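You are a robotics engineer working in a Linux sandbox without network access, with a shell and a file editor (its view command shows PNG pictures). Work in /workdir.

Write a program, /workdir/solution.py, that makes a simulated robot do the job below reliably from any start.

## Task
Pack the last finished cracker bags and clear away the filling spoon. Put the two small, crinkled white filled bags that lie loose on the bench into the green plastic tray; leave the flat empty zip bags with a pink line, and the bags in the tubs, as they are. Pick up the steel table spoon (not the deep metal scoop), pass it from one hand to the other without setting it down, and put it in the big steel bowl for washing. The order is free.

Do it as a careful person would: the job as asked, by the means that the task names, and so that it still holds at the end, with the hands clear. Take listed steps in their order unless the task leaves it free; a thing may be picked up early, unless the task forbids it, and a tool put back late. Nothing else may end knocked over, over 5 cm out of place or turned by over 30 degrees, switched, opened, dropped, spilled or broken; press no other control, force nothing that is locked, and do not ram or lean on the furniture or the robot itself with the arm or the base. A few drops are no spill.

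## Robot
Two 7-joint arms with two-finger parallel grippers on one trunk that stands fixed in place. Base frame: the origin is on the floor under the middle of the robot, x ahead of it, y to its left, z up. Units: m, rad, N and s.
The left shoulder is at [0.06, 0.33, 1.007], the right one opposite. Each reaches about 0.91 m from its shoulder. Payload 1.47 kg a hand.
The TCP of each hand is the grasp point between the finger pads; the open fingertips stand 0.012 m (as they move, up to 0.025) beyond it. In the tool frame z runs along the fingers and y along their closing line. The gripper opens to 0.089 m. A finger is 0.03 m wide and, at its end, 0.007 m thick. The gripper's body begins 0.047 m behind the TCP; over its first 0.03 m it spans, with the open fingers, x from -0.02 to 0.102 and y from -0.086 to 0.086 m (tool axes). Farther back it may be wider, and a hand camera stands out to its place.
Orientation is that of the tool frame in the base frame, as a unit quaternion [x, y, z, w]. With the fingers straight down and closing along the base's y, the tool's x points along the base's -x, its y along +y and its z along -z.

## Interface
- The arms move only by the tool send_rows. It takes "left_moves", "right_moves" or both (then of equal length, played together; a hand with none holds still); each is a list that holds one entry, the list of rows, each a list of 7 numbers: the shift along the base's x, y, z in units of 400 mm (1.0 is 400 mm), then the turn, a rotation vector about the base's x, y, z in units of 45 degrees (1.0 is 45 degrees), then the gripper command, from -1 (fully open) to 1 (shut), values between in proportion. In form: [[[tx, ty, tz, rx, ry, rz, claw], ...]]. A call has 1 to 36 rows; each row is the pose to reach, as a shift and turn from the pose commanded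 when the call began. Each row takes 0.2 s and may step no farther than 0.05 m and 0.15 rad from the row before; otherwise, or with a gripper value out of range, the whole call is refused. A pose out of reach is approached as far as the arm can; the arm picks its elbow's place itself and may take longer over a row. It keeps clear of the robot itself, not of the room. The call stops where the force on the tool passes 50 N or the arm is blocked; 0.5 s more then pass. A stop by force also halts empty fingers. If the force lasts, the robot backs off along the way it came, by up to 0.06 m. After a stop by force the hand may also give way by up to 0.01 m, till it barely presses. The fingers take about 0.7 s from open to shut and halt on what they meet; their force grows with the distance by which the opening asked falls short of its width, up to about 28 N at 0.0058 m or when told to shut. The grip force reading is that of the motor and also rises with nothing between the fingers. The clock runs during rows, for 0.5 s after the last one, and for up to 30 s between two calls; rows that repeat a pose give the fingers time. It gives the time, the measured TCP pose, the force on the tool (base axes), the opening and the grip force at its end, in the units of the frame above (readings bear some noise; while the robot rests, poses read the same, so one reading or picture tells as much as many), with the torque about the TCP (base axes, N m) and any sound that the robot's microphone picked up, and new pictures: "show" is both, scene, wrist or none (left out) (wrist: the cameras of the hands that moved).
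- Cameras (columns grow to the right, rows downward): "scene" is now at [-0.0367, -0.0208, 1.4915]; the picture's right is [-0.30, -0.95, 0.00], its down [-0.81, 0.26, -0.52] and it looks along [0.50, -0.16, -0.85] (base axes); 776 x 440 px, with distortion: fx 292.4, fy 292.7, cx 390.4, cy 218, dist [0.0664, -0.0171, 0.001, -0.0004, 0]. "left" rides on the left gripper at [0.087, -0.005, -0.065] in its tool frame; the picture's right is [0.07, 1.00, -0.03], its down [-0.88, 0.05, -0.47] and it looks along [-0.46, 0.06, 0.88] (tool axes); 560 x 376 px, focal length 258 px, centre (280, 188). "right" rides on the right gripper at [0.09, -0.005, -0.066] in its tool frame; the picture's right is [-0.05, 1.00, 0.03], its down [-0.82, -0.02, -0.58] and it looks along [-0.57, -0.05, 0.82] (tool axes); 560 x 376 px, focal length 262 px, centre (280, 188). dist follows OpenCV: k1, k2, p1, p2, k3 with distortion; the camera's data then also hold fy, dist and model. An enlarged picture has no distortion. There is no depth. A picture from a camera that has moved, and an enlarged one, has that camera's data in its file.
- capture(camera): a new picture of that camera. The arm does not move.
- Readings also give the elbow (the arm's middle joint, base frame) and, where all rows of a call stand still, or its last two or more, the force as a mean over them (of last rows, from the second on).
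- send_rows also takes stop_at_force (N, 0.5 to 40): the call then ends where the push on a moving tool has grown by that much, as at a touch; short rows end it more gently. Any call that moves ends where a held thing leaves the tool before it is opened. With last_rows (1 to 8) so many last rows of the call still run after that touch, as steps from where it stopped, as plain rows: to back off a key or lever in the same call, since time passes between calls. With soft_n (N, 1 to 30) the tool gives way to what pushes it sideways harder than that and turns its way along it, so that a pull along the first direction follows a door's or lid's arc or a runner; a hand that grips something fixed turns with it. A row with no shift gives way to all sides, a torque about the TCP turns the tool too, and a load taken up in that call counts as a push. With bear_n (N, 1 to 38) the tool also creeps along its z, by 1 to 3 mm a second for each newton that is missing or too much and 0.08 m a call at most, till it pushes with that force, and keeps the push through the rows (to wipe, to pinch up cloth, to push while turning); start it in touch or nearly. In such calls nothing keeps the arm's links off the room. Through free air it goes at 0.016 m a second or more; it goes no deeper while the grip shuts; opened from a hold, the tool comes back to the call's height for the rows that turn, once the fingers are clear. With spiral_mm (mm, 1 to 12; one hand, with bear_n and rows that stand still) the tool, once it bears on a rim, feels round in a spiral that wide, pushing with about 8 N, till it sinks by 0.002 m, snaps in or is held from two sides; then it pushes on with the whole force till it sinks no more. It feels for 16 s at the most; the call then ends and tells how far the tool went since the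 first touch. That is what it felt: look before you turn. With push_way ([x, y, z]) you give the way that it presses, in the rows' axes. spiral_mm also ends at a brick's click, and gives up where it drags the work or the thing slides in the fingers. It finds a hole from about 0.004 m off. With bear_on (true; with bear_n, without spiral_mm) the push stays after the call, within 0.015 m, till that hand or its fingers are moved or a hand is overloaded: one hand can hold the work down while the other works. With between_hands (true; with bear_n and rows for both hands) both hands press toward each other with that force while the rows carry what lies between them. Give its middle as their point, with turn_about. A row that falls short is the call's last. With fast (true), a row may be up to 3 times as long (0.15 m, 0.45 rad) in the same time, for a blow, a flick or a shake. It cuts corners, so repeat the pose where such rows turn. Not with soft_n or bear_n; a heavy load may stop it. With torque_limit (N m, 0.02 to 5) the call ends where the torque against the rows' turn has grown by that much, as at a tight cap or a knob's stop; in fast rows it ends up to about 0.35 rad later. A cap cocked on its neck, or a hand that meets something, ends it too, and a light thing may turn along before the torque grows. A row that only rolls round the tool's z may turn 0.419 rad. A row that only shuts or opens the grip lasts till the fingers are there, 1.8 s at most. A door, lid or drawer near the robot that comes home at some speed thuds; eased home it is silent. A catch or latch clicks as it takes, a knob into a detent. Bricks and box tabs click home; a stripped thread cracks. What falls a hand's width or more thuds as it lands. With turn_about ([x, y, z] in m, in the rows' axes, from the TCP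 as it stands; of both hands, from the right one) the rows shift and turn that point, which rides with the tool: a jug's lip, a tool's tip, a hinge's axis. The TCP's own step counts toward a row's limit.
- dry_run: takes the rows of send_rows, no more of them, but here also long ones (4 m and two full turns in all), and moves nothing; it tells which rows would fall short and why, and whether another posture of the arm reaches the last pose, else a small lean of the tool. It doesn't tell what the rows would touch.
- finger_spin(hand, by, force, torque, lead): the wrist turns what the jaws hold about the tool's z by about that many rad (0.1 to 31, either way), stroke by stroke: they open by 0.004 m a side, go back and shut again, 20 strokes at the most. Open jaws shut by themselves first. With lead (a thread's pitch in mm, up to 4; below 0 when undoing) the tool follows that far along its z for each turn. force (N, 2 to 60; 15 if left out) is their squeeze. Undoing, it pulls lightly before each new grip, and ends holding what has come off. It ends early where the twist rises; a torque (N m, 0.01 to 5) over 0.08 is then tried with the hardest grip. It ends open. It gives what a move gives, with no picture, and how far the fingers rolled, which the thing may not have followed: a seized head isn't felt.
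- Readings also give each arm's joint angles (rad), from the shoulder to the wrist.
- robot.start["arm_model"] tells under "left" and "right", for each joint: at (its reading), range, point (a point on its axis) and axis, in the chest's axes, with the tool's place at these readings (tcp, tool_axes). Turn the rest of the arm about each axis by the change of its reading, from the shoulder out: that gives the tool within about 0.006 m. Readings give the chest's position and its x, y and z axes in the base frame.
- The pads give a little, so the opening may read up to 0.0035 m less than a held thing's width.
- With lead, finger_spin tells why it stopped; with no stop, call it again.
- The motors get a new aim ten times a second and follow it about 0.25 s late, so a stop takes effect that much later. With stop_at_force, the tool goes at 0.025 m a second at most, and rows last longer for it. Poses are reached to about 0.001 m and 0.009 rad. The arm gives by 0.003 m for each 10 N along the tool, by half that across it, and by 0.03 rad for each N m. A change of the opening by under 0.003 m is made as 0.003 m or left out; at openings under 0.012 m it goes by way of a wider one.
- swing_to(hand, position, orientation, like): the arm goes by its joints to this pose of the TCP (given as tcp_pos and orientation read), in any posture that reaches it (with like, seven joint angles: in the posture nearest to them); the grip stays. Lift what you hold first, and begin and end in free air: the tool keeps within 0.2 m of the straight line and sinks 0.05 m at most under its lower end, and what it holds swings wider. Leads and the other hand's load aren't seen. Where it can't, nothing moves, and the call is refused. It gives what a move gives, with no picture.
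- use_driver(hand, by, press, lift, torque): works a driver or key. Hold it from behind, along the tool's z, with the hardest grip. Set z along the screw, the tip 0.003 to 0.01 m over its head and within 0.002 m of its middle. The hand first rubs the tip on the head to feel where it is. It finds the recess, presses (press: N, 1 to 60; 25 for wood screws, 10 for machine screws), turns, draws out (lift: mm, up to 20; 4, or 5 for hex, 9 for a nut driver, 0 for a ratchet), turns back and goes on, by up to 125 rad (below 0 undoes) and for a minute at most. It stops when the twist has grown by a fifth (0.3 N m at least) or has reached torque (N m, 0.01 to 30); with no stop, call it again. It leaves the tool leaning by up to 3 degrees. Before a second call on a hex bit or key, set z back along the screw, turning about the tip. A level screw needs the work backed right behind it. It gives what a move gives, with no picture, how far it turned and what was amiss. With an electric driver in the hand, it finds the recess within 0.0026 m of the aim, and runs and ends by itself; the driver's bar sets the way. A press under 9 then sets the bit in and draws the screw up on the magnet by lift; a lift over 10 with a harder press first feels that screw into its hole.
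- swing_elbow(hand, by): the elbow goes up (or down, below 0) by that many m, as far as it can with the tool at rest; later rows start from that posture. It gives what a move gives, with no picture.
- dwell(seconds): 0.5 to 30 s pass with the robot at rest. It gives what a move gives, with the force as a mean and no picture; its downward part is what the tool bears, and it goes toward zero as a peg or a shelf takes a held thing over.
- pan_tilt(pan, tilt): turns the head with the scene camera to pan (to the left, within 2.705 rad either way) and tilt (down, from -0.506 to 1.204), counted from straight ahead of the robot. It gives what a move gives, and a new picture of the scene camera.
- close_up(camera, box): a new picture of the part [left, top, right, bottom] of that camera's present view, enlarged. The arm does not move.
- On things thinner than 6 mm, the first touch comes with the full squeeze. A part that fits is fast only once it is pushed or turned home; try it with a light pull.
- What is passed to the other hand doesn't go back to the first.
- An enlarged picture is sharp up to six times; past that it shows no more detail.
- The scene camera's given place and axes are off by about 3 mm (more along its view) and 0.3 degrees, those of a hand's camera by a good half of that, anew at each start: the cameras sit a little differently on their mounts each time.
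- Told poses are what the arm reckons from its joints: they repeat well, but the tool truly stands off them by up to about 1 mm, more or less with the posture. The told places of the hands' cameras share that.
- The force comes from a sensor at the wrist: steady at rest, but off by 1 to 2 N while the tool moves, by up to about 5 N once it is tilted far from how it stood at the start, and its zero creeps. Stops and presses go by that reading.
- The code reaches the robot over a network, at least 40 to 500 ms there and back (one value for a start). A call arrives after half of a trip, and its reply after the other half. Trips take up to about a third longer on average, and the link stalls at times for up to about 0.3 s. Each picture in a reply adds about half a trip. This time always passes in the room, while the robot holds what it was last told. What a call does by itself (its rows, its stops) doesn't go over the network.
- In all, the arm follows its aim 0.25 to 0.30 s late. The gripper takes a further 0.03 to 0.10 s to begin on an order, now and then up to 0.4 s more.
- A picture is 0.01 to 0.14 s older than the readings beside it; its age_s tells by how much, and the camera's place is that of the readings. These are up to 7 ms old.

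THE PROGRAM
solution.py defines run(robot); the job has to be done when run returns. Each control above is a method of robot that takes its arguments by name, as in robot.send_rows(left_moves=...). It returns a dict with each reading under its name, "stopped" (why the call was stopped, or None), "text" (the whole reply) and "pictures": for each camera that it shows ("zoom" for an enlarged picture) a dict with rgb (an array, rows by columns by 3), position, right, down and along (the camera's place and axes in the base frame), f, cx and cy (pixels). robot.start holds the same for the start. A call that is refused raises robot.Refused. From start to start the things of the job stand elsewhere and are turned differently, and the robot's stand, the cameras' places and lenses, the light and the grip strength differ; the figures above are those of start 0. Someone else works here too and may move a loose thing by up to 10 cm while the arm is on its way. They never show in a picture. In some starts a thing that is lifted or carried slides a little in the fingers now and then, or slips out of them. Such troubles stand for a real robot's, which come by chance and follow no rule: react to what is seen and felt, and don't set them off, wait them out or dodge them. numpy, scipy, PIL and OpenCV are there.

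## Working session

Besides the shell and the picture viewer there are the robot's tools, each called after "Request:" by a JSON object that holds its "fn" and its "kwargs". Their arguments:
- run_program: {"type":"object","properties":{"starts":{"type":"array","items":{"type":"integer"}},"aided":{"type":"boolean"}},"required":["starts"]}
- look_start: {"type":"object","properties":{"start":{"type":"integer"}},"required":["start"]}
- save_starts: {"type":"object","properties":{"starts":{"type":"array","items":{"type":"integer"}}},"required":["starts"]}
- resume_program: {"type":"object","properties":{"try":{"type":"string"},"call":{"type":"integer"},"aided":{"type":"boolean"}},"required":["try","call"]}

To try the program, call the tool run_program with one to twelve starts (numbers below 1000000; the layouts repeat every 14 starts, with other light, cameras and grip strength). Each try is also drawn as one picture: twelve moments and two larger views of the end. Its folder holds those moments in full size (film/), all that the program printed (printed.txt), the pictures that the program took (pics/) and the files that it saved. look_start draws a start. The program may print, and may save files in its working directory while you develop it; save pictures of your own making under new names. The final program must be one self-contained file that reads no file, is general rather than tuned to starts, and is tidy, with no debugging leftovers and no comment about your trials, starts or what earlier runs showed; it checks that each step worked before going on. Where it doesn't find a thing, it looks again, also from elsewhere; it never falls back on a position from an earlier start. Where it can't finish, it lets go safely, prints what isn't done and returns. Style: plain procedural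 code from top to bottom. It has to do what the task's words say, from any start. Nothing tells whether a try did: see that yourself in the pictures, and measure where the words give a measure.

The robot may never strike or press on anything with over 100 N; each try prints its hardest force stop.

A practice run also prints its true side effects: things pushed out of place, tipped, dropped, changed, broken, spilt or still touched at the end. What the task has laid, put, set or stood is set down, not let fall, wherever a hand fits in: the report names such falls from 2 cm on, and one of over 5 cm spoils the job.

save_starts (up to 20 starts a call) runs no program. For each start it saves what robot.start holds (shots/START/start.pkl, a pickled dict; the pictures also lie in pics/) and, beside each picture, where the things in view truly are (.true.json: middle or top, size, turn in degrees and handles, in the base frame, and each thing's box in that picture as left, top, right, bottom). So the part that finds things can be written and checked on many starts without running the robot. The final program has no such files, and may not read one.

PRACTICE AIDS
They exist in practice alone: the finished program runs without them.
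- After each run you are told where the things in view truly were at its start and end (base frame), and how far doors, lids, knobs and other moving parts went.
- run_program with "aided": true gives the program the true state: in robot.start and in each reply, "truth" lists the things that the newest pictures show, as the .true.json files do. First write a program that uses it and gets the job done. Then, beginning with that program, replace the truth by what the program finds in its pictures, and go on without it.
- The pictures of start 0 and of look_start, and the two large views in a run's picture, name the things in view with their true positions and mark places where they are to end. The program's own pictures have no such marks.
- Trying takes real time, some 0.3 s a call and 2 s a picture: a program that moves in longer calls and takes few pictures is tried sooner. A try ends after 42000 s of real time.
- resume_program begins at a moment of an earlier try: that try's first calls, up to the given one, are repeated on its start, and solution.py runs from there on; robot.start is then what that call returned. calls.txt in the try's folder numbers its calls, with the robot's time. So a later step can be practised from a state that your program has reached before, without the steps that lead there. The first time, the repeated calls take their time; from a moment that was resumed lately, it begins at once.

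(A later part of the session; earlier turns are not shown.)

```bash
        gap[reached] = clearance(job, hand, joints[reached], **options)
    cost = 30 * np.maximum(0.025 - gap, 0) + np.maximum(0.35 - joint_room(arm, joints), 0)
    return np.where(gap > 0, cost + 0.02 * np.abs(joints - joints_of(job, hand)).sum(1), np.inf)


def cheapest(cost, count):
    """Indices of the lowest finite costs."""
    order = np.argsort(cost)[:count]
    return order[np.isfinite(cost[order])]


# ---------------------------------------------------------------- moving

def command(job, name, **arguments):
    reply = getattr(job["robot"], name)(**arguments)
    job["now"].update(reply)
    return reply


def pose_of(job, hand):
    return np.array(job["now"][hand + "_tcp_pos"]), Rotation.from_quat(job["now"][hand + "_orientation"]).as_matrix()


def joints_of(job, hand):
    return np.array(job["now"][hand + "_joint angles"])


def opening_of(job, hand):
    return job["now"][hand + "_width"]


def set_grip(job, hand, opening):
    job["claw"][hand] = 1 - 2 * opening / FULL_OPENING
    command(job, "send_rows", **{hand + "_moves": [[[0.0] * 6 + [job["claw"][hand]]] * 2]})


def play(job, hand, positions, turns, step, **options):
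    """Send a finely sampled path as rows no longer than step; returns why it was stopped, or None."""
    effort = np.maximum(np.linalg.norm(np.diff(positions, axis=0), axis=1) / step,
                        angle_between(turns[1:], turns[:-1]) / min(0.125, 4 * step))
    effort = np.concatenate([[0], np.cumsum(effort + 1e-9)])
    marks = np.searchsorted(effort, np.linspace(0, effort[-1], int(effort[-1]) + 2)[1:])
    for first in range(0, len(marks), 36):
        chunk = marks[first:first + 36]
        position, turn = pose_of(job, hand)
        rows = np.column_stack([(positions[chunk] - position) / 0.4,
                                Rotation.from_matrix(turns[chunk] @ turn.T).as_rotvec() / (np.pi / 4),
                                np.full(len(chunk), job["claw"][hand])])
        stopped = command(job, "send_rows", **{hand + "_moves": [rows.tolist()]}, **options)["stopped"]
        position, turn = pose_of(job, hand)
        if stopped:
            return stopped
        if np.linalg.norm(position - positions[chunk[-1]]) > 0.01 or angle_between(turn, turns[chunk[-1]]) > 0.05:
            return "the arm fell short"
    return None


def slide(job, hand, position, turn=None, step=0.025, **options):
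    """Move in a straight line; returns why the move was stopped, or None."""
    start, start_turn = pose_of(job, hand)
    shares = np.linspace(0, 1, 200)
    turns = blend(start_turn, start_turn if turn is None else turn, shares)
    return play(job, hand, start + shares[:, None] * (position - start), turns, step, **options)


def move_straight(job, hand, position, turn=None, step=0.025):
    stopped = slide(job, hand, position, turn, step)
    if stopped:
        raise Failed(f"the {hand} hand's move ended early ({stopped})")


def touch(job, hand, way, distance, force):
    """Go slowly along a direction until the tool meets something; returns whether it did."""
    goal = pose_of(job, hand)[0] + distance * way
    return slide(job, hand, goal, step=0.003, stop_at_force=force) is not None


def route_samples(corners, shares, start_turn, goal_turn, axis, long_way, count):
    """Poses along a route of five corners; shares tells how much of the turn is done at each."""
    along, knots = np.linspace(0, 1, count), [0, 0.15, 0.5, 0.85, 1]
    positions = np.stack([np.interp(along, knots, values) for values in corners.T], 1)
    return positions, blend(start_turn, goal_turn, np.interp(along, knots, shares), axis, long_way)


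def plan_route(job, hand, goal, goal_turn, axis=UP, other=None):
    """The shortest clear way to a tool pose as (positions, orientations, last joint angles), or None."""
    arm, (start, start_turn) = job["arms"][hand], pose_of(job, hand)

    def raised(point, height):
        if point[2] >= height:
            return point
        pull = max(0.0, 1 - 0.62 / apart(point, arm["shoulder"]))
        return np.append(point[:2] + pull * (arm["shoulder"] - point)[:2], height)

    sides = [np.zeros(3)] + [size * way for size in (0.07, 0.16) for way in level(np.arange(6) * np.pi / 3)]
    routes = []
    for height, side, long_way in itertools.product((0.0, 0.2, 0.3, 0.39), sides, (False, True)):
        a, b = raised(start, job["bench"] + height), raised(goal, job["bench"] + height)
        corners = np.array([start, a, (a + b) / 2 + side, b, goal])
        routes.append((corners, [0, 0, 0.5, 1, 1], start_turn, goal_turn, axis, long_way))
    best = (np.inf, None, None)
    for group in (routes[:2], routes[2:]):
        positions, turns = map(np.array, zip(*[route_samples(*route, 41) for route in group]))
        joints, clear, trail = np.tile(joints_of(job, hand), (len(group), 1)), np.ones(len(group), bool), []
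        least_room = min(0.06, joint_room(arm, joints[0]) - 0.01)
        for index in range(41):
            joints, reached = solve(arm, joints, positions[:, index], turns[:, index], 3)
            clear &= (reached | (index < 8)) & (joint_room(arm, joints) > least_room)
            trail.append(joints)
        trail = np.stack(trail, 1)
        for index in np.flatnonzero(clear):
            gaps = clearance(job, hand, trail[index], other=other)
            wanted = np.minimum(0.03, np.interp(np.arange(41), [0, 8, 32, 40], [gaps[0], 0.03, 0.03, gaps[-1]]))
            cost = (np.linalg.norm(np.diff(positions[index], axis=0), axis=1).sum() + 30 * (wanted - gaps).max()
                    + 0.03 * np.abs(np.diff(trail[index], axis=0)).sum())
            if gaps.min() > min(0.0, gaps[0] - 0.003) and cost < best[0]:
                best = (cost, group[index], trail[index, -1], (wanted - gaps).max())
        if best[1] and best[3] < 0.002:
            break
    return best[1] and (*route_samples(*best[1], 800), best[2])


def follow(job, hand, route, step=0.035):
    stopped = play(job, hand, route[0], route[1], step)
    if stopped:
        raise Failed(f"the {hand} hand's move ended early ({stopped})")


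def travel(job, hand, positions, turns, cost, purpose, step=0.035):
    """Take the hand to the cheapest of some poses to which there is a clear way; returns its index."""
    for index in cheapest(cost, 12):
        route = plan_route(job, hand, positions[index], turns[index])
        if route:
            follow(job, hand, route, step)
            return index
    raise Failed(f"the {hand} hand has no clear way {purpose}")


def park(job, hand):
    """Lift the hand out of the way, to its own side."""
    shoulder = job["arms"][hand]["shoulder"]
    side = np.sign(shoulder[1])
    swing, yaw = every(np.radians([35, 55, 75]), np.radians(np.arange(0, 360, 30)))
    positions = shoulder + 0.36 * level(side * swing) + 0.12 * UP
    if np.linalg.norm(positions - pose_of(job, hand)[0], axis=1).min() > 0.02:
        turns = hand_down(yaw)
        cost = strain(job, hand, positions, turns) + 0.3 * swing - 0.1 * np.cos(yaw - side * swing)
        travel(job, hand, positions, turns, cost, "to its resting place")


def nearest_hand(job, *places):
    return min(HANDS, key=lambda hand: max(apart(place, job["arms"][hand]["shoulder"]) for place in places))


E
cat > p3_see.py <<'E'
# ---------------------------------------------------------------- seeing

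def ramp(values, low, high):
    return np.clip((values - low) / (high - low), 0, 1)


def project(view, points):
    """Pixel places of points; those outside the lens's field land off the picture."""
    offsets = points - view["position"]
    depth = offsets @ view["along"]
    in_field = depth > 0.45 * np.linalg.norm(offsets, axis=-1)
    x, y = (offsets @ view[axis] / np.where(in_field, depth, 1) for axis in ("right", "down"))
    k1, k2, p1, p2, k3 = view["dist"]
    r2 = x * x + y * y
    gain = 1 + r2 * (k1 + r2 * (k2 + r2 * k3))
    column = view["cx"] + view["f"] * (x * gain + 2 * p1 * x * y + p2 * (r2 + 2 * x * x))
    row = view["cy"] + view["fy"] * (y * gain + 2 * p2 * x * y + p1 * (r2 + 2 * y * y))
    return np.where(in_field[..., None], np.stack([column, row], -1), -9).astype(np.float32)


def make_view(job, picture):
    """A picture with its colour classes, and a mask of the pixels that the robot doesn't hide."""
    view = {"fy": picture["f"], "dist": np.zeros(5), **picture}
    height, width = view["rgb"].shape[:2]
    pixels = np.stack(np.meshgrid(np.arange(width), np.arange(height)), -1).astype(np.float32)
    matrix = np.array([[view["f"], 0, view["cx"]], [0, view["fy"], view["cy"]], [0, 0, 1]])
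    plane = cv2.undistortPoints(pixels.reshape(-1, 1, 2), matrix, np.array(view["dist"], float))
    rays = plane.reshape(height, width, 2) @ np.array([view["right"], view["down"]]) + view["along"]
    rays = (rays / np.linalg.norm(rays, axis=2, keepdims=True)).astype(np.float32)
    seen = np.ones((height, width), bool)
    for hand in HANDS:
        for centre, radius in zip(*balls_now(job, hand)):
            offset = (centre - view["position"]).astype(np.float32)
            distance = np.linalg.norm(offset)
            if distance > 1.1 * radius + 0.03:
                seen &= rays @ offset < np.sqrt(distance ** 2 - (1.1 * radius + 0.002) ** 2)
    colour = cv2.GaussianBlur(view["rgb"].astype(np.float32), (0, 0), 0.7)
    tone = np.log(colour + 12)
    red, green, blue = np.moveaxis(tone, 2, 0)
    view["seen"], view["tone"] = seen.astype(np.float32), tone
    view["green"] = ramp(green - (red + blue) / 2, 0.12, 0.24)
    view["grey"] = ramp(np.ptp(tone, axis=2), 0.45, 0.30) * ramp(colour.mean(2), 45, 70) * (1 - view["green"])
    view["white"] = ramp(colour.min(2), 85, 120) * ramp(np.ptp(tone, axis=2), 0.45, 0.30)
    redness = red - green
    view["pink"] = ramp(redness - cv2.medianBlur(redness, 5), 0.03, 0.08) * ramp(colour[..., 0], 110, 140)
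    return view


def look(job, camera):
    return make_view(job, command(job, "capture", camera=camera)["pictures"][camera])


def look_with_head(job, target):
    offset = target - job["head"]
    tilt = np.clip(np.arctan2(-offset[2], np.hypot(offset[0], offset[1])), -0.5, 1.2)
    command(job, "pan_tilt", pan=float(np.arctan2(offset[1], offset[0])), tilt=float(tilt))
    return look(job, "scene")


def look_from_above(job, hand, target, distance=0.45):
    """Bring a hand's camera over a place, as steeply as the arm allows, and take a picture."""
    lens, sight = job["cameras"][hand]
    yaw, lean, distances = every(np.radians(np.arange(0, 360, 20)), np.radians(np.arange(-45, 76, 15)),
                                 distance + np.array([0, 0.08, 0.16, 0.28]))
    turns = hand_down(yaw, lean)
    sights = turns @ sight
    positions = target - distances[:, None] * sights - turns @ lens
    cost = strain(job, hand, positions, turns) + np.arccos(-sights[:, 2]) + 2 * distances + 0.3 * np.abs(lean)
    cost[positions[:, 2] < job["bench"] + distance - 0.13] = np.inf
    travel(job, hand, positions, turns, cost, "to a viewpoint")
    return look(job, hand)


def make_grid(centre, half, cell):
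    steps = np.arange(-round(half / cell), round(half / cell) + 1) * cell
    return np.stack(np.meshgrid(centre[0] + steps, centre[1] + steps), -1)


def flatten(view, grid, height, *layers):
    """Layers of a view as they appear on a level grid at a height."""
    pixels = project(view, np.dstack([grid, np.full(grid.shape[:2], height)]))
    return [cv2.remap(view[layer], pixels, None, cv2.INTER_LINEAR) for layer in layers]


def correlate(image, kernel):
    return cv2.filter2D(image.astype(np.float32), -1, kernel.astype(np.float32), borderType=cv2.BORDER_CONSTANT)


def kernel_axes(reach, cell, yaw):
    """Coordinates along and across a turned shape, for the cells of a kernel."""
    grid = make_grid((0, 0), reach, cell)
    return grid @ level(yaw)[:2], grid @ level(yaw + np.pi / 2)[:2]


def box_distance(along, across, length, width, corner=0.0):
    """Signed distance to the outline of a rectangle with round corners."""
    u, v = np.abs(along) - length / 2 + corner, np.abs(across) - width / 2 + corner
    return np.hypot(np.maximum(u, 0), np.maximum(v, 0)) + np.minimum(np.maximum(u, v), 0) - corner


def share_of(views, grid, cell, height, layer, radius):
    """How much of the disc round each cell has a colour class, over all views."""
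    total = weight = 0
    for view in views:
        values, seen = flatten(view, grid, height, layer, "seen")
        total, weight = total + values * seen, weight + seen
    disc = np.hypot(*kernel_axes(radius, cell, 0)) <= radius
    return correlate(total, disc / disc.sum()) / (correlate(weight, disc / disc.sum()) + 0.05)


def rim_scores(views, grid, cell, height, shapes, contrast):
    """For each shape (length, width, corner, yaw) and cell: how well the views' edges follow that rim."""
    edges = weight = 0
    for view in views:
        tone, seen = flatten(view, grid, height, "tone", "seen")
        seen = cv2.erode((seen > 0.99).astype(np.float32), np.ones((5, 5)))
        tone = cv2.GaussianBlur(tone, (0, 0), 0.8)
        doubled = (((cv2.Sobel(tone, -1, 1, 0) + 1j * cv2.Sobel(tone, -1, 0, 1)) / 8) ** 2).mean(2)
        edges, weight = edges + seen * doubled / (np.abs(doubled) + contrast ** 2), weight + seen
    scores = []
    for length, width, corner, yaw in shapes:
        distance = box_distance(*kernel_axes(np.hypot(length, width) / 2, cell, yaw), length, width, corner)
        band = np.maximum(1 - np.abs(distance) / (1.2 * cell), 0)
        band /= band.sum()
        down, right = np.gradient(distance, cell)
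        normal = (right + 1j * down) ** 2
        match = correlate(edges.real, band * normal.real) + correlate(edges.imag, band * normal.imag)
        scores.append(match / (correlate(weight, band) + 0.7))
    return np.array(scores)


def best_of(scores, grid):
    """The highest score, with the index of its shape and its place on the grid."""
    shape, row, column = np.unravel_index(scores.argmax(), scores.shape)
    return float(scores.max()), shape, grid[row, column]


def fit_rim(views, near, heights, shapes, contrast):
    """The best fitting rim close to a place, as score, level place, height and shape."""
    grid = make_grid(near, 0.04 + max(shape[0] for shape in shapes) * 0.62, 0.003)
    fits = []
    for height in heights:
        scores = rim_scores(views, grid, 0.003, height, shapes, contrast) * (apart(grid, near) < 0.04)
        score, shape, place = best_of(scores, grid)
        fits.append((score, place, height, shapes[shape]))
    return max(fits, key=lambda fit: fit[0])


def circles(*radii):
    return [(2 * radius, 2 * radius, radius, 0.0) for radius in radii]


def find_bowl(job, views, centre, half, height_range=0.0):
    """The steel bowl: a round rim with grey inside it."""
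    grid, rim = make_grid(centre, half, 0.006), job["bench"] + BOWL_RIM
    scores = rim_scores(views, grid, 0.006, rim, circles(0.97 * BOWL_RADIUS, 1.02 * BOWL_RADIUS), 0.15)
    scores *= ramp(share_of(views, grid, 0.006, rim, "grey", 0.11), 0.1, 0.5)
    heights = rim + np.arange(-height_range, height_range + 1e-6, 0.004)
    score, place, height, _ = fit_rim(views, best_of(scores, grid)[2], heights,
                                      circles(*BOWL_RADIUS * np.linspace(0.94, 1.06, 7)), 0.15)
    if min(score, scores.max()) < 0.16:
        return None
    return {"place": np.append(place, height - BOWL_RIM), "held by": None, "score": (score, scores.max())}


def find_tray(job, views, centre, half):
    """The tray: a rectangular rim with nothing but green (and packed bags) inside it."""
    grid, rim = make_grid(centre, half, 0.006), job["bench"] + TRAY_RIM
    shapes = [(TRAY_LENGTH, TRAY_WIDTH, 0.025, yaw) for yaw in np.radians(np.arange(0, 180, 4))]
    scores = rim_scores(views, grid, 0.006, rim, shapes, 0.06)
    scores *= ramp(share_of(views, grid, 0.006, rim, "green", 0.1), 0.2, 0.6)
    _, shape, near = best_of(scores, grid)
    shapes = [(scale * TRAY_LENGTH, scale * TRAY_WIDTH, 0.025, shapes[shape][3] + turn)
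              for scale in (0.95, 0.975, 1.0, 1.025, 1.05) for turn in np.radians([-2, 0, 2])]
    score, place, _, shape = fit_rim(views, near, rim + np.array([-0.005, 0, 0.005]), shapes, 0.06)
    if scores.max() < 0.25:
        return None
    return {"place": np.append(place, job["bench"]), "size": np.array(shape[:2]), "yaw": shape[3],
            "score": (score, scores.max())}


def find_tubs(job, views, centre, half):
    """The tall tubs: round rims high over the bench, with white below them."""
    grid, bench = make_grid(centre, half, 0.006), job["bench"]
    scores = np.vstack([rim_scores(views, grid, 0.006, bench + TUB_RIM + rise, circles(TUB_RADIUS), 0.06)
                        for rise in (-0.01, 0.01)])
    scores *= ramp(share_of(views, grid, 0.006, bench + TUB_RIM - 0.03, "white", 0.09), 0.1, 0.6)
    scores *= ramp(share_of(views, grid, 0.006, bench + 0.04, "grey", 0.09), 0.2, 0.7)
    if job["bowl"]:
        scores *= apart(grid, job["bowl"]["place"]) > 0.2
    tubs = []
    while len(tubs) < 3 and scores.max() > 0.13:
        score, place, height, shape = fit_rim(views, best_of(scores, grid)[2], bench + TUB_RIM + np.arange(-2, 4) * 0.01,
                                          circles(*TUB_RADIUS * np.linspace(0.94, 1.12, 5)), 0.06)
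        tubs.append({"place": np.append(place, bench), "radius": max(shape[2], TUB_RADIUS), "rim": height - bench,
                     "score": (score, scores.max())})
        scores *= apart(grid, place) > 0.22
    return tubs


def open_to_view(job, view, grid, height):
    """Which cells of a grid are not behind or in a tub or the bowl."""
    vessels = [(tub["place"], TUB_FOOT, tub["radius"], tub["rim"]) for tub in job["tubs"]]
    if job["bowl"]:
        vessels.append((job["bowl"]["place"], 0.06, BOWL_RADIUS + 0.004, BOWL_RIM))
    free = np.ones(grid.shape[:2], bool)
    for place, foot, top, rim in vessels:
        for part in np.linspace(0, 1, 9):
            share = (place[2] + part * rim - height) / (view["position"][2] - height)
            if share < 1:
                free &= apart(grid + share * (view["position"][:2] - grid), place) > foot + part * (top - foot)
    return free


def shape_scores(layers, seen, kernels):
    """The mean of each layer under its kernel, over the cells that are seen."""
    return [correlate(layer * seen, kernel / kernel.sum()) / np.maximum(correlate(seen, kernel / kernel.sum()), 0.75)
            for layer, kernel in zip(layers, kernels)]


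def hits_in(scores, grid, yaws, height, least):
    """Up to three separate peaks of a score, best first."""
    hits = []
    while len(hits) < 3 and scores.max() > least:
        score, shape, place = best_of(scores, grid)
        hits.append({"place": np.append(place, height), "yaw": yaws[shape], "score": score})
        scores = scores * (apart(grid, place) > 0.055)
    return hits


def find_bags(job, view, centre, half, least=0.6):
    """Filled bags: white rectangles of their size, on green and without a pink line."""
    cell, height = max(0.0015, half / 130), job["bench"] + BAG_SEAM
    grid, yaws = make_grid(centre, half, cell), np.radians(np.arange(0, 180, 5))
    white, green, pink, seen = flatten(view, grid, height, "white", "green", "pink", "seen")
    seen = seen * open_to_view(job, view, grid, height)
    scores = []
    for yaw in yaws:
        distance = box_distance(*kernel_axes(0.07, cell, yaw), BAG_LENGTH, BAG_WIDTH)
        inside, border = ramp(distance, cell / 2, -cell / 2), ramp(np.abs(distance - 0.006), 0.006, 0.003)
        filled, lined, spilt, framed = shape_scores([white, pink, white, green], seen,
                                                    [inside, 1.0 * (distance < -0.005), border, border])
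        scores.append((filled - spilt) * ramp(framed, 0.0, 0.5) - 10 * lined)
    return hits_in(np.array(scores), grid, yaws, job["bench"], least)


def find_spoons(job, view, centre, half, least=0.5):
    """The spoon: a head and a handle that are not green, on green."""
    cell, height = max(0.0015, half / 160), job["bench"] + 0.011
    grid, yaws = make_grid(centre, half, cell), np.radians(np.arange(0, 360, 3))
    green, seen = flatten(view, grid, height, "green", "seen")
    seen = seen * open_to_view(job, view, grid, height)
    scores = []
    for yaw in yaws:
        along, across = kernel_axes(0.108, cell, yaw)
        distance = np.maximum(np.abs(across) - np.interp(along, SPOON[:, 0], SPOON[:, 1]), np.abs(along) - SPOON[-1, 0])
        inside, border = ramp(distance, cell / 2, -cell / 2), ramp(np.abs(distance - 0.007), 0.006, 0.003)
        head = along > 0.03
        parts = shape_scores([1 - green, green, 1 - green, green], seen,
                             [inside * head, border * head, inside * ~head, border * ~head])
        scores.append(np.sqrt(np.maximum(parts[0] + parts[1] - 1, 0) * np.maximum(parts[2] + parts[3] - 1, 0)))
    return hits_in(np.array(scores), grid, yaws, job["bench"], least)


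E
cat > t6.py <<'E'
import sys,time
from off import *
exec(open('p1_head.py').read()+open('p2_arm.py').read()+open('p3_see.py').read())
def job_of(st):
    return {'now':dict(st),'arms':{h:read_arm(st,h) for h in HANDS},'load':{h:NO_LOAD for h in HANDS},'bench':BENCH_GUESS,'bowl':None,'tray':None,'tubs':[]}
def f(x): return np.round(x,3).tolist()
if __name__=='__main__':
  for s in map(int,sys.argv[1:]):
    st=start(s); job=job_of(st); T=truth(s); t0=time.time()
    V=[make_view(job,p) for p in st['pictures'].values()]; c=(0.6,0.2)
    job['bowl']=find_bowl(job,V,c,0.95,0.016); job['tray']=find_tray(job,V,c,0.95); job['tubs']=find_tubs(job,V,c,0.95); t1=time.time()
    tray=[t for t in T if t['name']=='green tray'][0]
    print(s,'bench',round(tray['top'][2]-0.004,3),'bowl',[t['top'][:2] for t in T if t['name']=='mixing bowl'],job['bowl'] and (f(job['bowl']['place']),f(job['bowl']['score'])),'tray',tray['top'][:2],job['tray'] and (f(job['tray']['place'][:2]),f(job['tray']['size']),f(job['tray']['score'])),'tubs',[(f(t['place'][:2]),f(t['radius']),f(t['rim']),f(t['score'][1])) for t in job['tubs']])
    bags=[t['centre'] for t in T if t['name']=='fresh cracker bag']; sp=[t['centre'] for t in T if t['name']=='spoon']
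    def show(h,tr):
        d=min([apart(h['place'],b) for b in tr]+[9]); return f"{h['score']:.2f}"+(f"({d*1000:.0f})" if d<0.03 else f"!{np.round(h['place'][:2],2)}")
    print('    bags',[[show(h,bags) for h in find_bags(job,v,bags[0],0.5,0.3)] for v in V],'spoon',[[show(h,sp) for h in find_spoons(job,v,bags[0],0.5,0.3)] for v in V],f'{t1-t0:.1f} {time.time()-t1:.1f}')
E
python3 t6.py 0 1 2 3 4 5 6 7 8 9 10 11 12 13
```

```text
0 bench 0.723 bowl [[0.393, 0.162]] ([0.393, 0.161, 0.728], [0.386, 0.395]) tray [0.894, -0.175] ([0.882, -0.169], [0.336, 0.238], [0.427, 0.409]) tubs [([0.696, 0.134], 0.143, 0.225, 0.3160000145435333), ([1.035, 0.146], 0.149, 0.255, 0.2709999978542328)]
    bags [['0.84(9)', '0.51(16)', '0.48![ 0.85 -0.02]'], ['0.94(5)', '0.83(3)', '0.60![0.82 0.01]'], ['0.92(4)', '0.57(6)', '0.54![0.69 0.45]']] spoon [['0.62(3)', '0.54![0.28 0.37]', '0.43![0.28 0.31]'], ['0.86(4)', '0.45![0.28 0.07]', '0.43![ 0.28 -0.07]'], ['0.58![0.28 0.37]', '0.53(7)', '0.52![ 0.35 -0.23]']] 2.2 12.0
1 bench 0.716 bowl [[0.718, 0.225]] ([0.72, 0.224, 0.716], [0.362, 0.369]) tray [0.89, -0.469] ([0.876, -0.457], [0.336, 0.238], [0.388, 0.353]) tubs [([0.864, -0.013], 0.137, 0.245, 0.27900001406669617), ([1.116, -0.262], 0.149, 0.265, 0.2619999945163727)]
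    bags [['0.91(0)', '0.73(1)', '0.34![ 0.68 -0.23]'], ['0.93(5)', '0.92(6)', '0.53![ 0.75 -0.13]'], ['0.93(5)', '0.93(4)', '0.53![ 0.68 -0.22]']] spoon [['0.64(5)', '0.55![0.72 0.4 ]', '0.55![0.63 0.31]'], ['0.77(4)', '0.54![0.37 0.07]', '0.40![ 0.58 -0.01]'], ['0.82(3)', '0.49![0.76 0.45]', '0.48![0.58 0.26]']] 1.9 11.7
2 bench 0.714 bowl [[0.404, 0.254]] ([0.402, 0.251, 0.72], [0.524, 0.487]) tray [0.932, -0.165] ([0.927, -0.163], [0.345, 0.244], [0.497, 0.469]) tubs [([0.702, 0.134], 0.137, 0.235, 0.30799999833106995), ([1.035, 0.152], 0.143, 0.265, 0.2800000011920929)]
    bags [['0.92(5)', '0.91(4)', '0.57![ 0.87 -0.01]'], ['0.96(4)', '0.95(5)', '0.61![0.85 0.02]'], ['0.96(5)', '0.95(4)', '0.46![0.57 0.5 ]']] spoon [['0.75(3)', '0.59![ 0.42 -0.24]', '0.56![ 0.48 -0.24]'], ['0.77(1)', '0.42![ 0.75 -0.21]', '0.41![ 0.48 -0.28]'], ['0.42![ 0.79 -0.22]', '0.36![0.66 0.4 ]', '0.33![0.71 0.4 ]']] 2.1 12.3
3 bench 0.727 bowl [[0.347, 0.083]] ([0.351, 0.08, 0.728], [0.439, 0.446]) tray [0.933, -0.309] ([0.939, -0.316], [0.345, 0.244], [0.371, 0.421]) tubs [([0.633, -0.001], 0.143, 0.235, 0.28200000524520874), ([0.984, -0.007], 0.149, 0.265, 0.2590000033378601)]
    bags [['0.92(11)', '0.83(12)', '0.57![ 0.79 -0.17]'], ['0.93(4)', '0.72(4)', '0.46![ 0.62 -0.28]'], ['0.92(4)', '0.70(5)', '0.34![ 0.62 -0.28]']] spoon [['0.81(12)', '0.48![ 0.39 -0.23]', '0.40![ 0.42 -0.18]'], ['0.92(6)', '0.49![ 0.38 -0.22]', '0.43![ 0.44 -0.4 ]'], ['0.54(4)', '0.51![ 0.38 -0.22]', '0.36![0.61 0.25]']] 2.2 12.7
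4 bench 0.723 bowl [[0.393, 0.199]] ([0.393, 0.197, 0.724], [0.401, 0.384]) tray [0.911, -0.127] ([0.924, -0.124], [0.354, 0.25], [0.381, 0.395]) tubs [([1.029, 0.194], 0.149, 0.265, 0.2879999876022339), ([0.69, 0.179], 0.143, 0.235, 0.24799999594688416)]
    bags [['0.91(8)', '0.50(4)'], ['0.86(11)', '0.82(5)', '0.50![ 0.7  -0.11]'], ['0.87(0)', '0.84(5)', '0.40![ 0.7 -0.1]']] spoon [['0.79(9)', '0.46![0.28 0.36]', '0.41![ 0.42 -0.23]'], ['0.88(3)', '0.46![ 0.47 -0.3 ]', '0.38![ 0.64 -0.44]'], ['0.83(4)', '0.42![0.58 0.44]', '0.36![ 0.65 -0.21]']] 2.1 12.8
5 bench 0.716 bowl [[0.36, 0.207]] ([0.36, 0.206, 0.716], [0.5, 0.453]) tray [0.893, -0.125] ([0.879, -0.121], [0.336, 0.238], [0.48, 0.436]) tubs [([0.957, 0.203], 0.143, 0.265, 0.29600000381469727), ([0.648, 0.179], 0.137, 0.225, 0.26600000262260437)]
    bags [['0.92(0)', '0.78(7)', '0.66![0.8  0.04]'], ['0.97(0)', '0.84(7)', '0.69![0.79 0.06]'], ['0.94(5)', '0.87(2)']] spoon [['0.84(2)', '0.48![ 0.39 -0.22]', '0.41![ 0.32 -0.22]'], ['0.90(1)', '0.46![ 0.46 -0.23]', '0.42![ 0.72 -0.16]'], ['0.67(6)', '0.41![ 0.43 -0.06]', '0.39![0.54 0.43]']] 2.2 13.0
6 bench 0.711 bowl [[0.426, 0.15]] ([0.426, 0.149, 0.716], [0.535, 0.461]) tray [0.907, -0.269] ([0.897, -0.265], [0.345, 0.244], [0.463, 0.474]) tubs [([0.675, 0.059], 0.133, 0.245, 0.27900001406669617), ([1.071, 0.032], 0.149, 0.235, 0.26600000262260437)]
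    bags [['0.90(5)', '0.61![ 0.84 -0.1 ]', '0.58(11)'], ['0.93(6)', '0.93(0)', '0.67![ 0.82 -0.08]'], ['0.96(6)', '0.93(4)', '0.45![ 0.69 -0.21]']] spoon [['0.59(4)', '0.47![ 0.38 -0.29]', '0.40![ 0.3  -0.29]'], ['0.90(1)', '0.49![ 0.79 -0.4 ]', '0.44![ 0.48 -0.23]'], ['0.88(5)', '0.44![ 0.48 -0.22]', '0.42![ 0.34 -0.26]']] 2.2 12.4
7 bench 0.711 bowl [[0.653, 0.285]] ([0.648, 0.287, 0.712], [0.288, 0.285]) tray [0.885, -0.372] ([0.888, -0.337], [0.354, 0.25], [0.258, 0.308]) tubs [([1.065, -0.154], 0.143, 0.275, 0.257999986410141), ([0.804, 0.065], 0.133, 0.255, 0.24199999868869781)]
    bags [['0.90(5)', '0.81(4)', '0.47![ 0.66 -0.16]'], ['0.95(7)', '0.93(8)', '0.51![ 0.85 -0.13]'], ['0.95(5)', '0.90(11)', '0.51![ 0.65 -0.13]']] spoon [['0.85(3)', '0.53![0.65 0.53]', '0.48![0.57 0.37]'], ['0.80(6)', '0.41![ 0.38 -0.28]', '0.40![ 0.64 -0.11]'], ['0.88(10)', '0.59![0.68 0.53]', '0.46![0.46 0.38]']] 2.0 12.4
8 bench 0.725 bowl [[0.65, 0.266]] ([0.642, 0.266, 0.728], [0.385, 0.405]) tray [0.799, -0.337] ([0.801, -0.334], [0.345, 0.244], [0.45, 0.434]) tubs [([0.807, 0.044], 0.133, 0.245, 0.31200000643730164), ([1.092, -0.172], 0.149, 0.255, 0.2809999883174896)]
    bags [['0.93(9)', '0.92(3)', '0.47![ 0.72 -0.08]'], ['0.93(4)', '0.50(5)', '0.32![ 0.87 -0.15]'], ['0.94(0)', '0.89(3)', '0.43![ 0.66 -0.19]']] spoon [['0.54(5)', '0.52![0.61 0.54]', '0.48![0.66 0.58]'], ['0.62(11)', '0.52![0.43 0.19]', '0.51![ 0.67 -0.27]'], ['0.56(2)', '0.56![0.6 0.4]', '0.53![0.68 0.51]']] 2.1 12.6
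9 bench 0.711 bowl [[0.355, 0.149]] ([0.357, 0.149, 0.716], [0.436, 0.39]) tray [0.878, -0.164] ([0.861, -0.16], [0.336, 0.238], [0.419, 0.381]) tubs [([0.969, 0.167], 0.143, 0.265, 0.26600000262260437), ([0.645, 0.125], 0.137, 0.225, 0.2529999911785126)]
    bags [['0.94(4)', '0.83(4)', '0.46![ 0.65 -0.14]'], ['0.94(4)', '0.84(8)', '0.76![0.8  0.01]'], ['0.97(4)', '0.82(4)', '0.59![0.56 0.39]']] spoon [['0.88(3)', '0.38![ 0.56 -0.03]', '0.37![ 0.34 -0.45]'], ['0.45(1)', '0.43![ 0.48 -0.29]', '0.38![ 0.56 -0.03]'], ['0.74(7)', '0.42![0.66 0.34]', '0.35![ 0.34 -0.17]']] 2.3 12.7
10 bench 0.729 bowl [] ([0.456, 0.995, 0.716], [0.268, 0.217]) tray [0.581, 0.376] ([0.582, 0.377], [0.345, 0.244], [0.504, 0.479]) tubs [([0.6, 0.758], 0.137, 0.255, 0.27300000190734863), ([0.891, 0.515], 0.149, 0.265, 0.23800000548362732)]
    bags [['0.57![0.44 0.53]', '0.52![0.52 0.61]', '0.34![0.69 0.55]'], ['0.49![0.44 0.55]', '0.43![0.7  0.56]', '0.41![0.52 0.63]'], ['0.93(4)', '0.87(6)', '0.49![0.44 0.52]']] spoon [['0.57![0.47 0.22]', '0.40![0.36 0.27]', '0.38![-0.13  0.48]'], ['0.48![0.64 0.2 ]', '0.47![0.54 0.19]', '0.46![0.61 0.5 ]'], ['0.71(8)', '0.53![0.34 1.06]', '0.45![0.45 0.31]']] 2.1 12.6
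11 bench 0.73 bowl [[0.542, 0.804]] ([0.555, 0.821, 0.708], [0.278, 0.256]) tray [0.705, 0.205] ([0.711, 0.203], [0.345, 0.244], [0.483, 0.462]) tubs [([0.972, 0.353], 0.143, 0.275, 0.28200000524520874), ([0.717, 0.578], 0.133, 0.245, 0.20900000631809235)]
    bags [['0.59![0.57 0.36]', '0.53![0.63 0.43]', '0.45![0.87 0.51]'], ['0.79(2)', '0.70(9)', '0.40![0.56 0.35]'], ['0.91(4)', '0.88(4)', '0.54![0.81 0.37]']] spoon [['0.54![0.53 0.11]', '0.42![0.4  0.15]', '0.33![0.61 0.39]'], ['0.40![0.59 0.09]', '0.39![0.59 0.18]', '0.37![0.51 0.17]'], ['0.81(4)', '0.49![0.58 0.13]', '0.41![0.28 0.15]']] 2.2 13.4
12 bench 0.713 bowl [[0.332, 0.218]] ([0.333, 0.221, 0.712], [0.377, 0.376]) tray [0.862, -0.097] ([0.849, -0.094], [0.336, 0.238], [0.419, 0.409]) tubs [([0.603, 0.188], 0.137, 0.245, 0.3070000112056732), ([0.96, 0.239], 0.149, 0.255, 0.3019999861717224)]
    bags [['0.89(4)', '0.77(10)', '0.55![0.79 0.05]'], ['0.96(0)', '0.84(1)', '0.41![ 0.65 -0.09]'], ['0.96(12)', '0.79(12)', '0.58![0.47 0.47]']] spoon [['0.83(5)', '0.55![ 0.38 -0.21]', '0.52![ 0.32 -0.21]'], ['0.46![ 0.49 -0.22]', '0.42(18)', '0.40![0.44 0.  ]'], ['0.38![ 0.71 -0.15]', '0.33![ 0.49 -0.07]', '0.32![0.52 0.43]']] 2.4 14.1
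13 bench 0.713 bowl [] ([0.798, 0.299, 0.716], [0.363, 0.341]) tray [0.928, -0.372] ([0.912, -0.364], [0.336, 0.238], [0.357, 0.272]) tubs [([0.876, 0.056], 0.133, 0.275, 0.27399998903274536), ([1.164, -0.184], 0.143, 0.265, 0.2619999945163727)]
    bags [['0.92(5)', '0.49(11)', '0.34![0.29 0.34]'], ['0.95(9)', '0.83(9)', '0.46![ 0.95 -0.14]'], ['0.96(9)', '0.95(11)', '0.44![ 0.76 -0.14]']] spoon [['0.59(4)', '0.51![0.64 0.32]', '0.42![ 0.61 -0.23]'], ['0.75(5)', '0.54![0.67 0.32]', '0.46![0.62 0.28]'], ['0.78(5)', '0.55![0.7  0.37]', '0.50![ 0.53 -0.04]']] 2.4 13.9
```

```bash
cd /workdir; ls; ls dev; wc -l dev/*.py; cat dev/p1_head.py
```

```text
dev
lay.py
mont.py
pics
runs
shots
solution.py
start0
base.py
e1.py
e2.py
e3.py
kin.py
mv.py
off.py
p1_head.py
p2_arm.py
p3_see.py
t1.py
t2.py
t3.py
t4.py
t5.py
t6.py
   44 dev/base.py
   35 dev/e1.py
   32 dev/e2.py
   27 dev/e3.py
   25 dev/kin.py
   30 dev/mv.py
   18 dev/off.py
   81 dev/p1_head.py
  303 dev/p2_arm.py
  264 dev/p3_see.py
   14 dev/t1.py
   41 dev/t2.py
   47 dev/t3.py
   78 dev/t4.py
   17 dev/t5.py
   17 dev/t6.py
 1073 total
"""Pack the two loose cracker bags into the tray, hand the spoon over and lay it in the steel bowl.

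Things are found by matching their outlines in pictures flattened onto level planes. Moves are
chosen on a model of the arms (a chain of balls) that is kept clear of the tubs, bowl and tray.
Every grasp is aimed from a fresh close look, gets its height by touch and is checked afterwards.
"""
import itertools

import cv2
import numpy as np
from scipy.spatial.transform import Rotation

HANDS = ("left", "right")
OTHER = {"left": "right", "right": "left"}
UP = np.array([0.0, 0.0, 1.0])
FULL_OPENING = 0.089
NO_LOAD = np.zeros((0, 4))

# Nominal shapes of the things (m); heights count from the bench top.
BENCH_GUESS = 0.72
BAG_LENGTH, BAG_WIDTH, BAG_SEAM = 0.092, 0.062, 0.010
TRAY_LENGTH, TRAY_WIDTH, TRAY_RIM, TRAY_FLOOR = 0.345, 0.244, 0.045, 0.004
TUB_RADIUS, TUB_FOOT, TUB_RIM = 0.133, 0.110, 0.245
BOWL_RADIUS, BOWL_RIM = 0.130, 0.122
BOWL_WALL = np.array([(0.0, 0.004), (0.044, 0.004), (0.065, 0.017), (0.090, 0.042),  # radius, height
                      (0.105, 0.070), (0.123, 0.122)])
SPOON = np.array([(-0.094, 0.003, 0.003), (-0.088, 0.006, 0.003), (-0.070, 0.006, 0.003),  # along, half
                  (-0.040, 0.005, 0.006), (0.000, 0.004, 0.012), (0.030, 0.003, 0.016),  # width, height
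                  (0.038, 0.008, 0.015), (0.045, 0.015, 0.014), (0.055, 0.019, 0.014),
                  (0.064, 0.019, 0.014), (0.075, 0.017, 0.014), (0.087, 0.011, 0.014),
                  (0.094, 0.003, 0.014)])


class Failed(Exception):
    """A step did not work; the message says which."""


# ---------------------------------------------------------------- geometry

def level(azimuth):
    """Level unit vectors that point toward the given azimuths."""
    azimuth = np.asarray(azimuth, float)
    return np.stack([np.cos(azimuth), np.sin(azimuth), np.zeros_like(azimuth)], -1)


def spin(axes, angles):
    """Rotation matrices from turns about the moving axes, such as "ZY"."""
    return Rotation.from_euler(axes, np.stack(np.broadcast_arrays(*angles), -1)).as_matrix()


def hand_down(azimuth, lean=0.0, roll=0.0):
    """Tool orientations with the fingers down and the camera toward the azimuth; a lean raises the camera."""
    return spin("ZYX", [azimuth, -np.asarray(lean), np.pi + np.asarray(roll)])


def every(*choices):
    """All combinations of the choices, one array for each."""
    return np.array(list(itertools.product(*choices)), float).T


def apart(a, b):
    """Level distance between points."""
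    return np.linalg.norm(np.asarray(a)[..., :2] - np.asarray(b)[..., :2], axis=-1)


def angle_between(a, b):
    return Rotation.from_matrix(a @ np.swapaxes(b, -1, -2)).magnitude()


def blend(start, goal, shares, axis=UP, long_way=False):
    """Orientations between two: a roll about a tool axis (either way round) and the shortest swing of it."""
    change = Rotation.from_matrix(start.T @ goal)
    quaternion = change.as_quat(canonical=True)
    roll = 2 * np.arctan2(quaternion[:3] @ axis, quaternion[3])
    swing = (change * Rotation.from_rotvec(-roll * axis)).as_rotvec()
    if long_way:
        roll -= np.copysign(2 * np.pi, roll)
    shares = shares[:, None]
    return start @ (Rotation.from_rotvec(shares * swing) * Rotation.from_rotvec(shares * roll * axis)).as_matrix()
```

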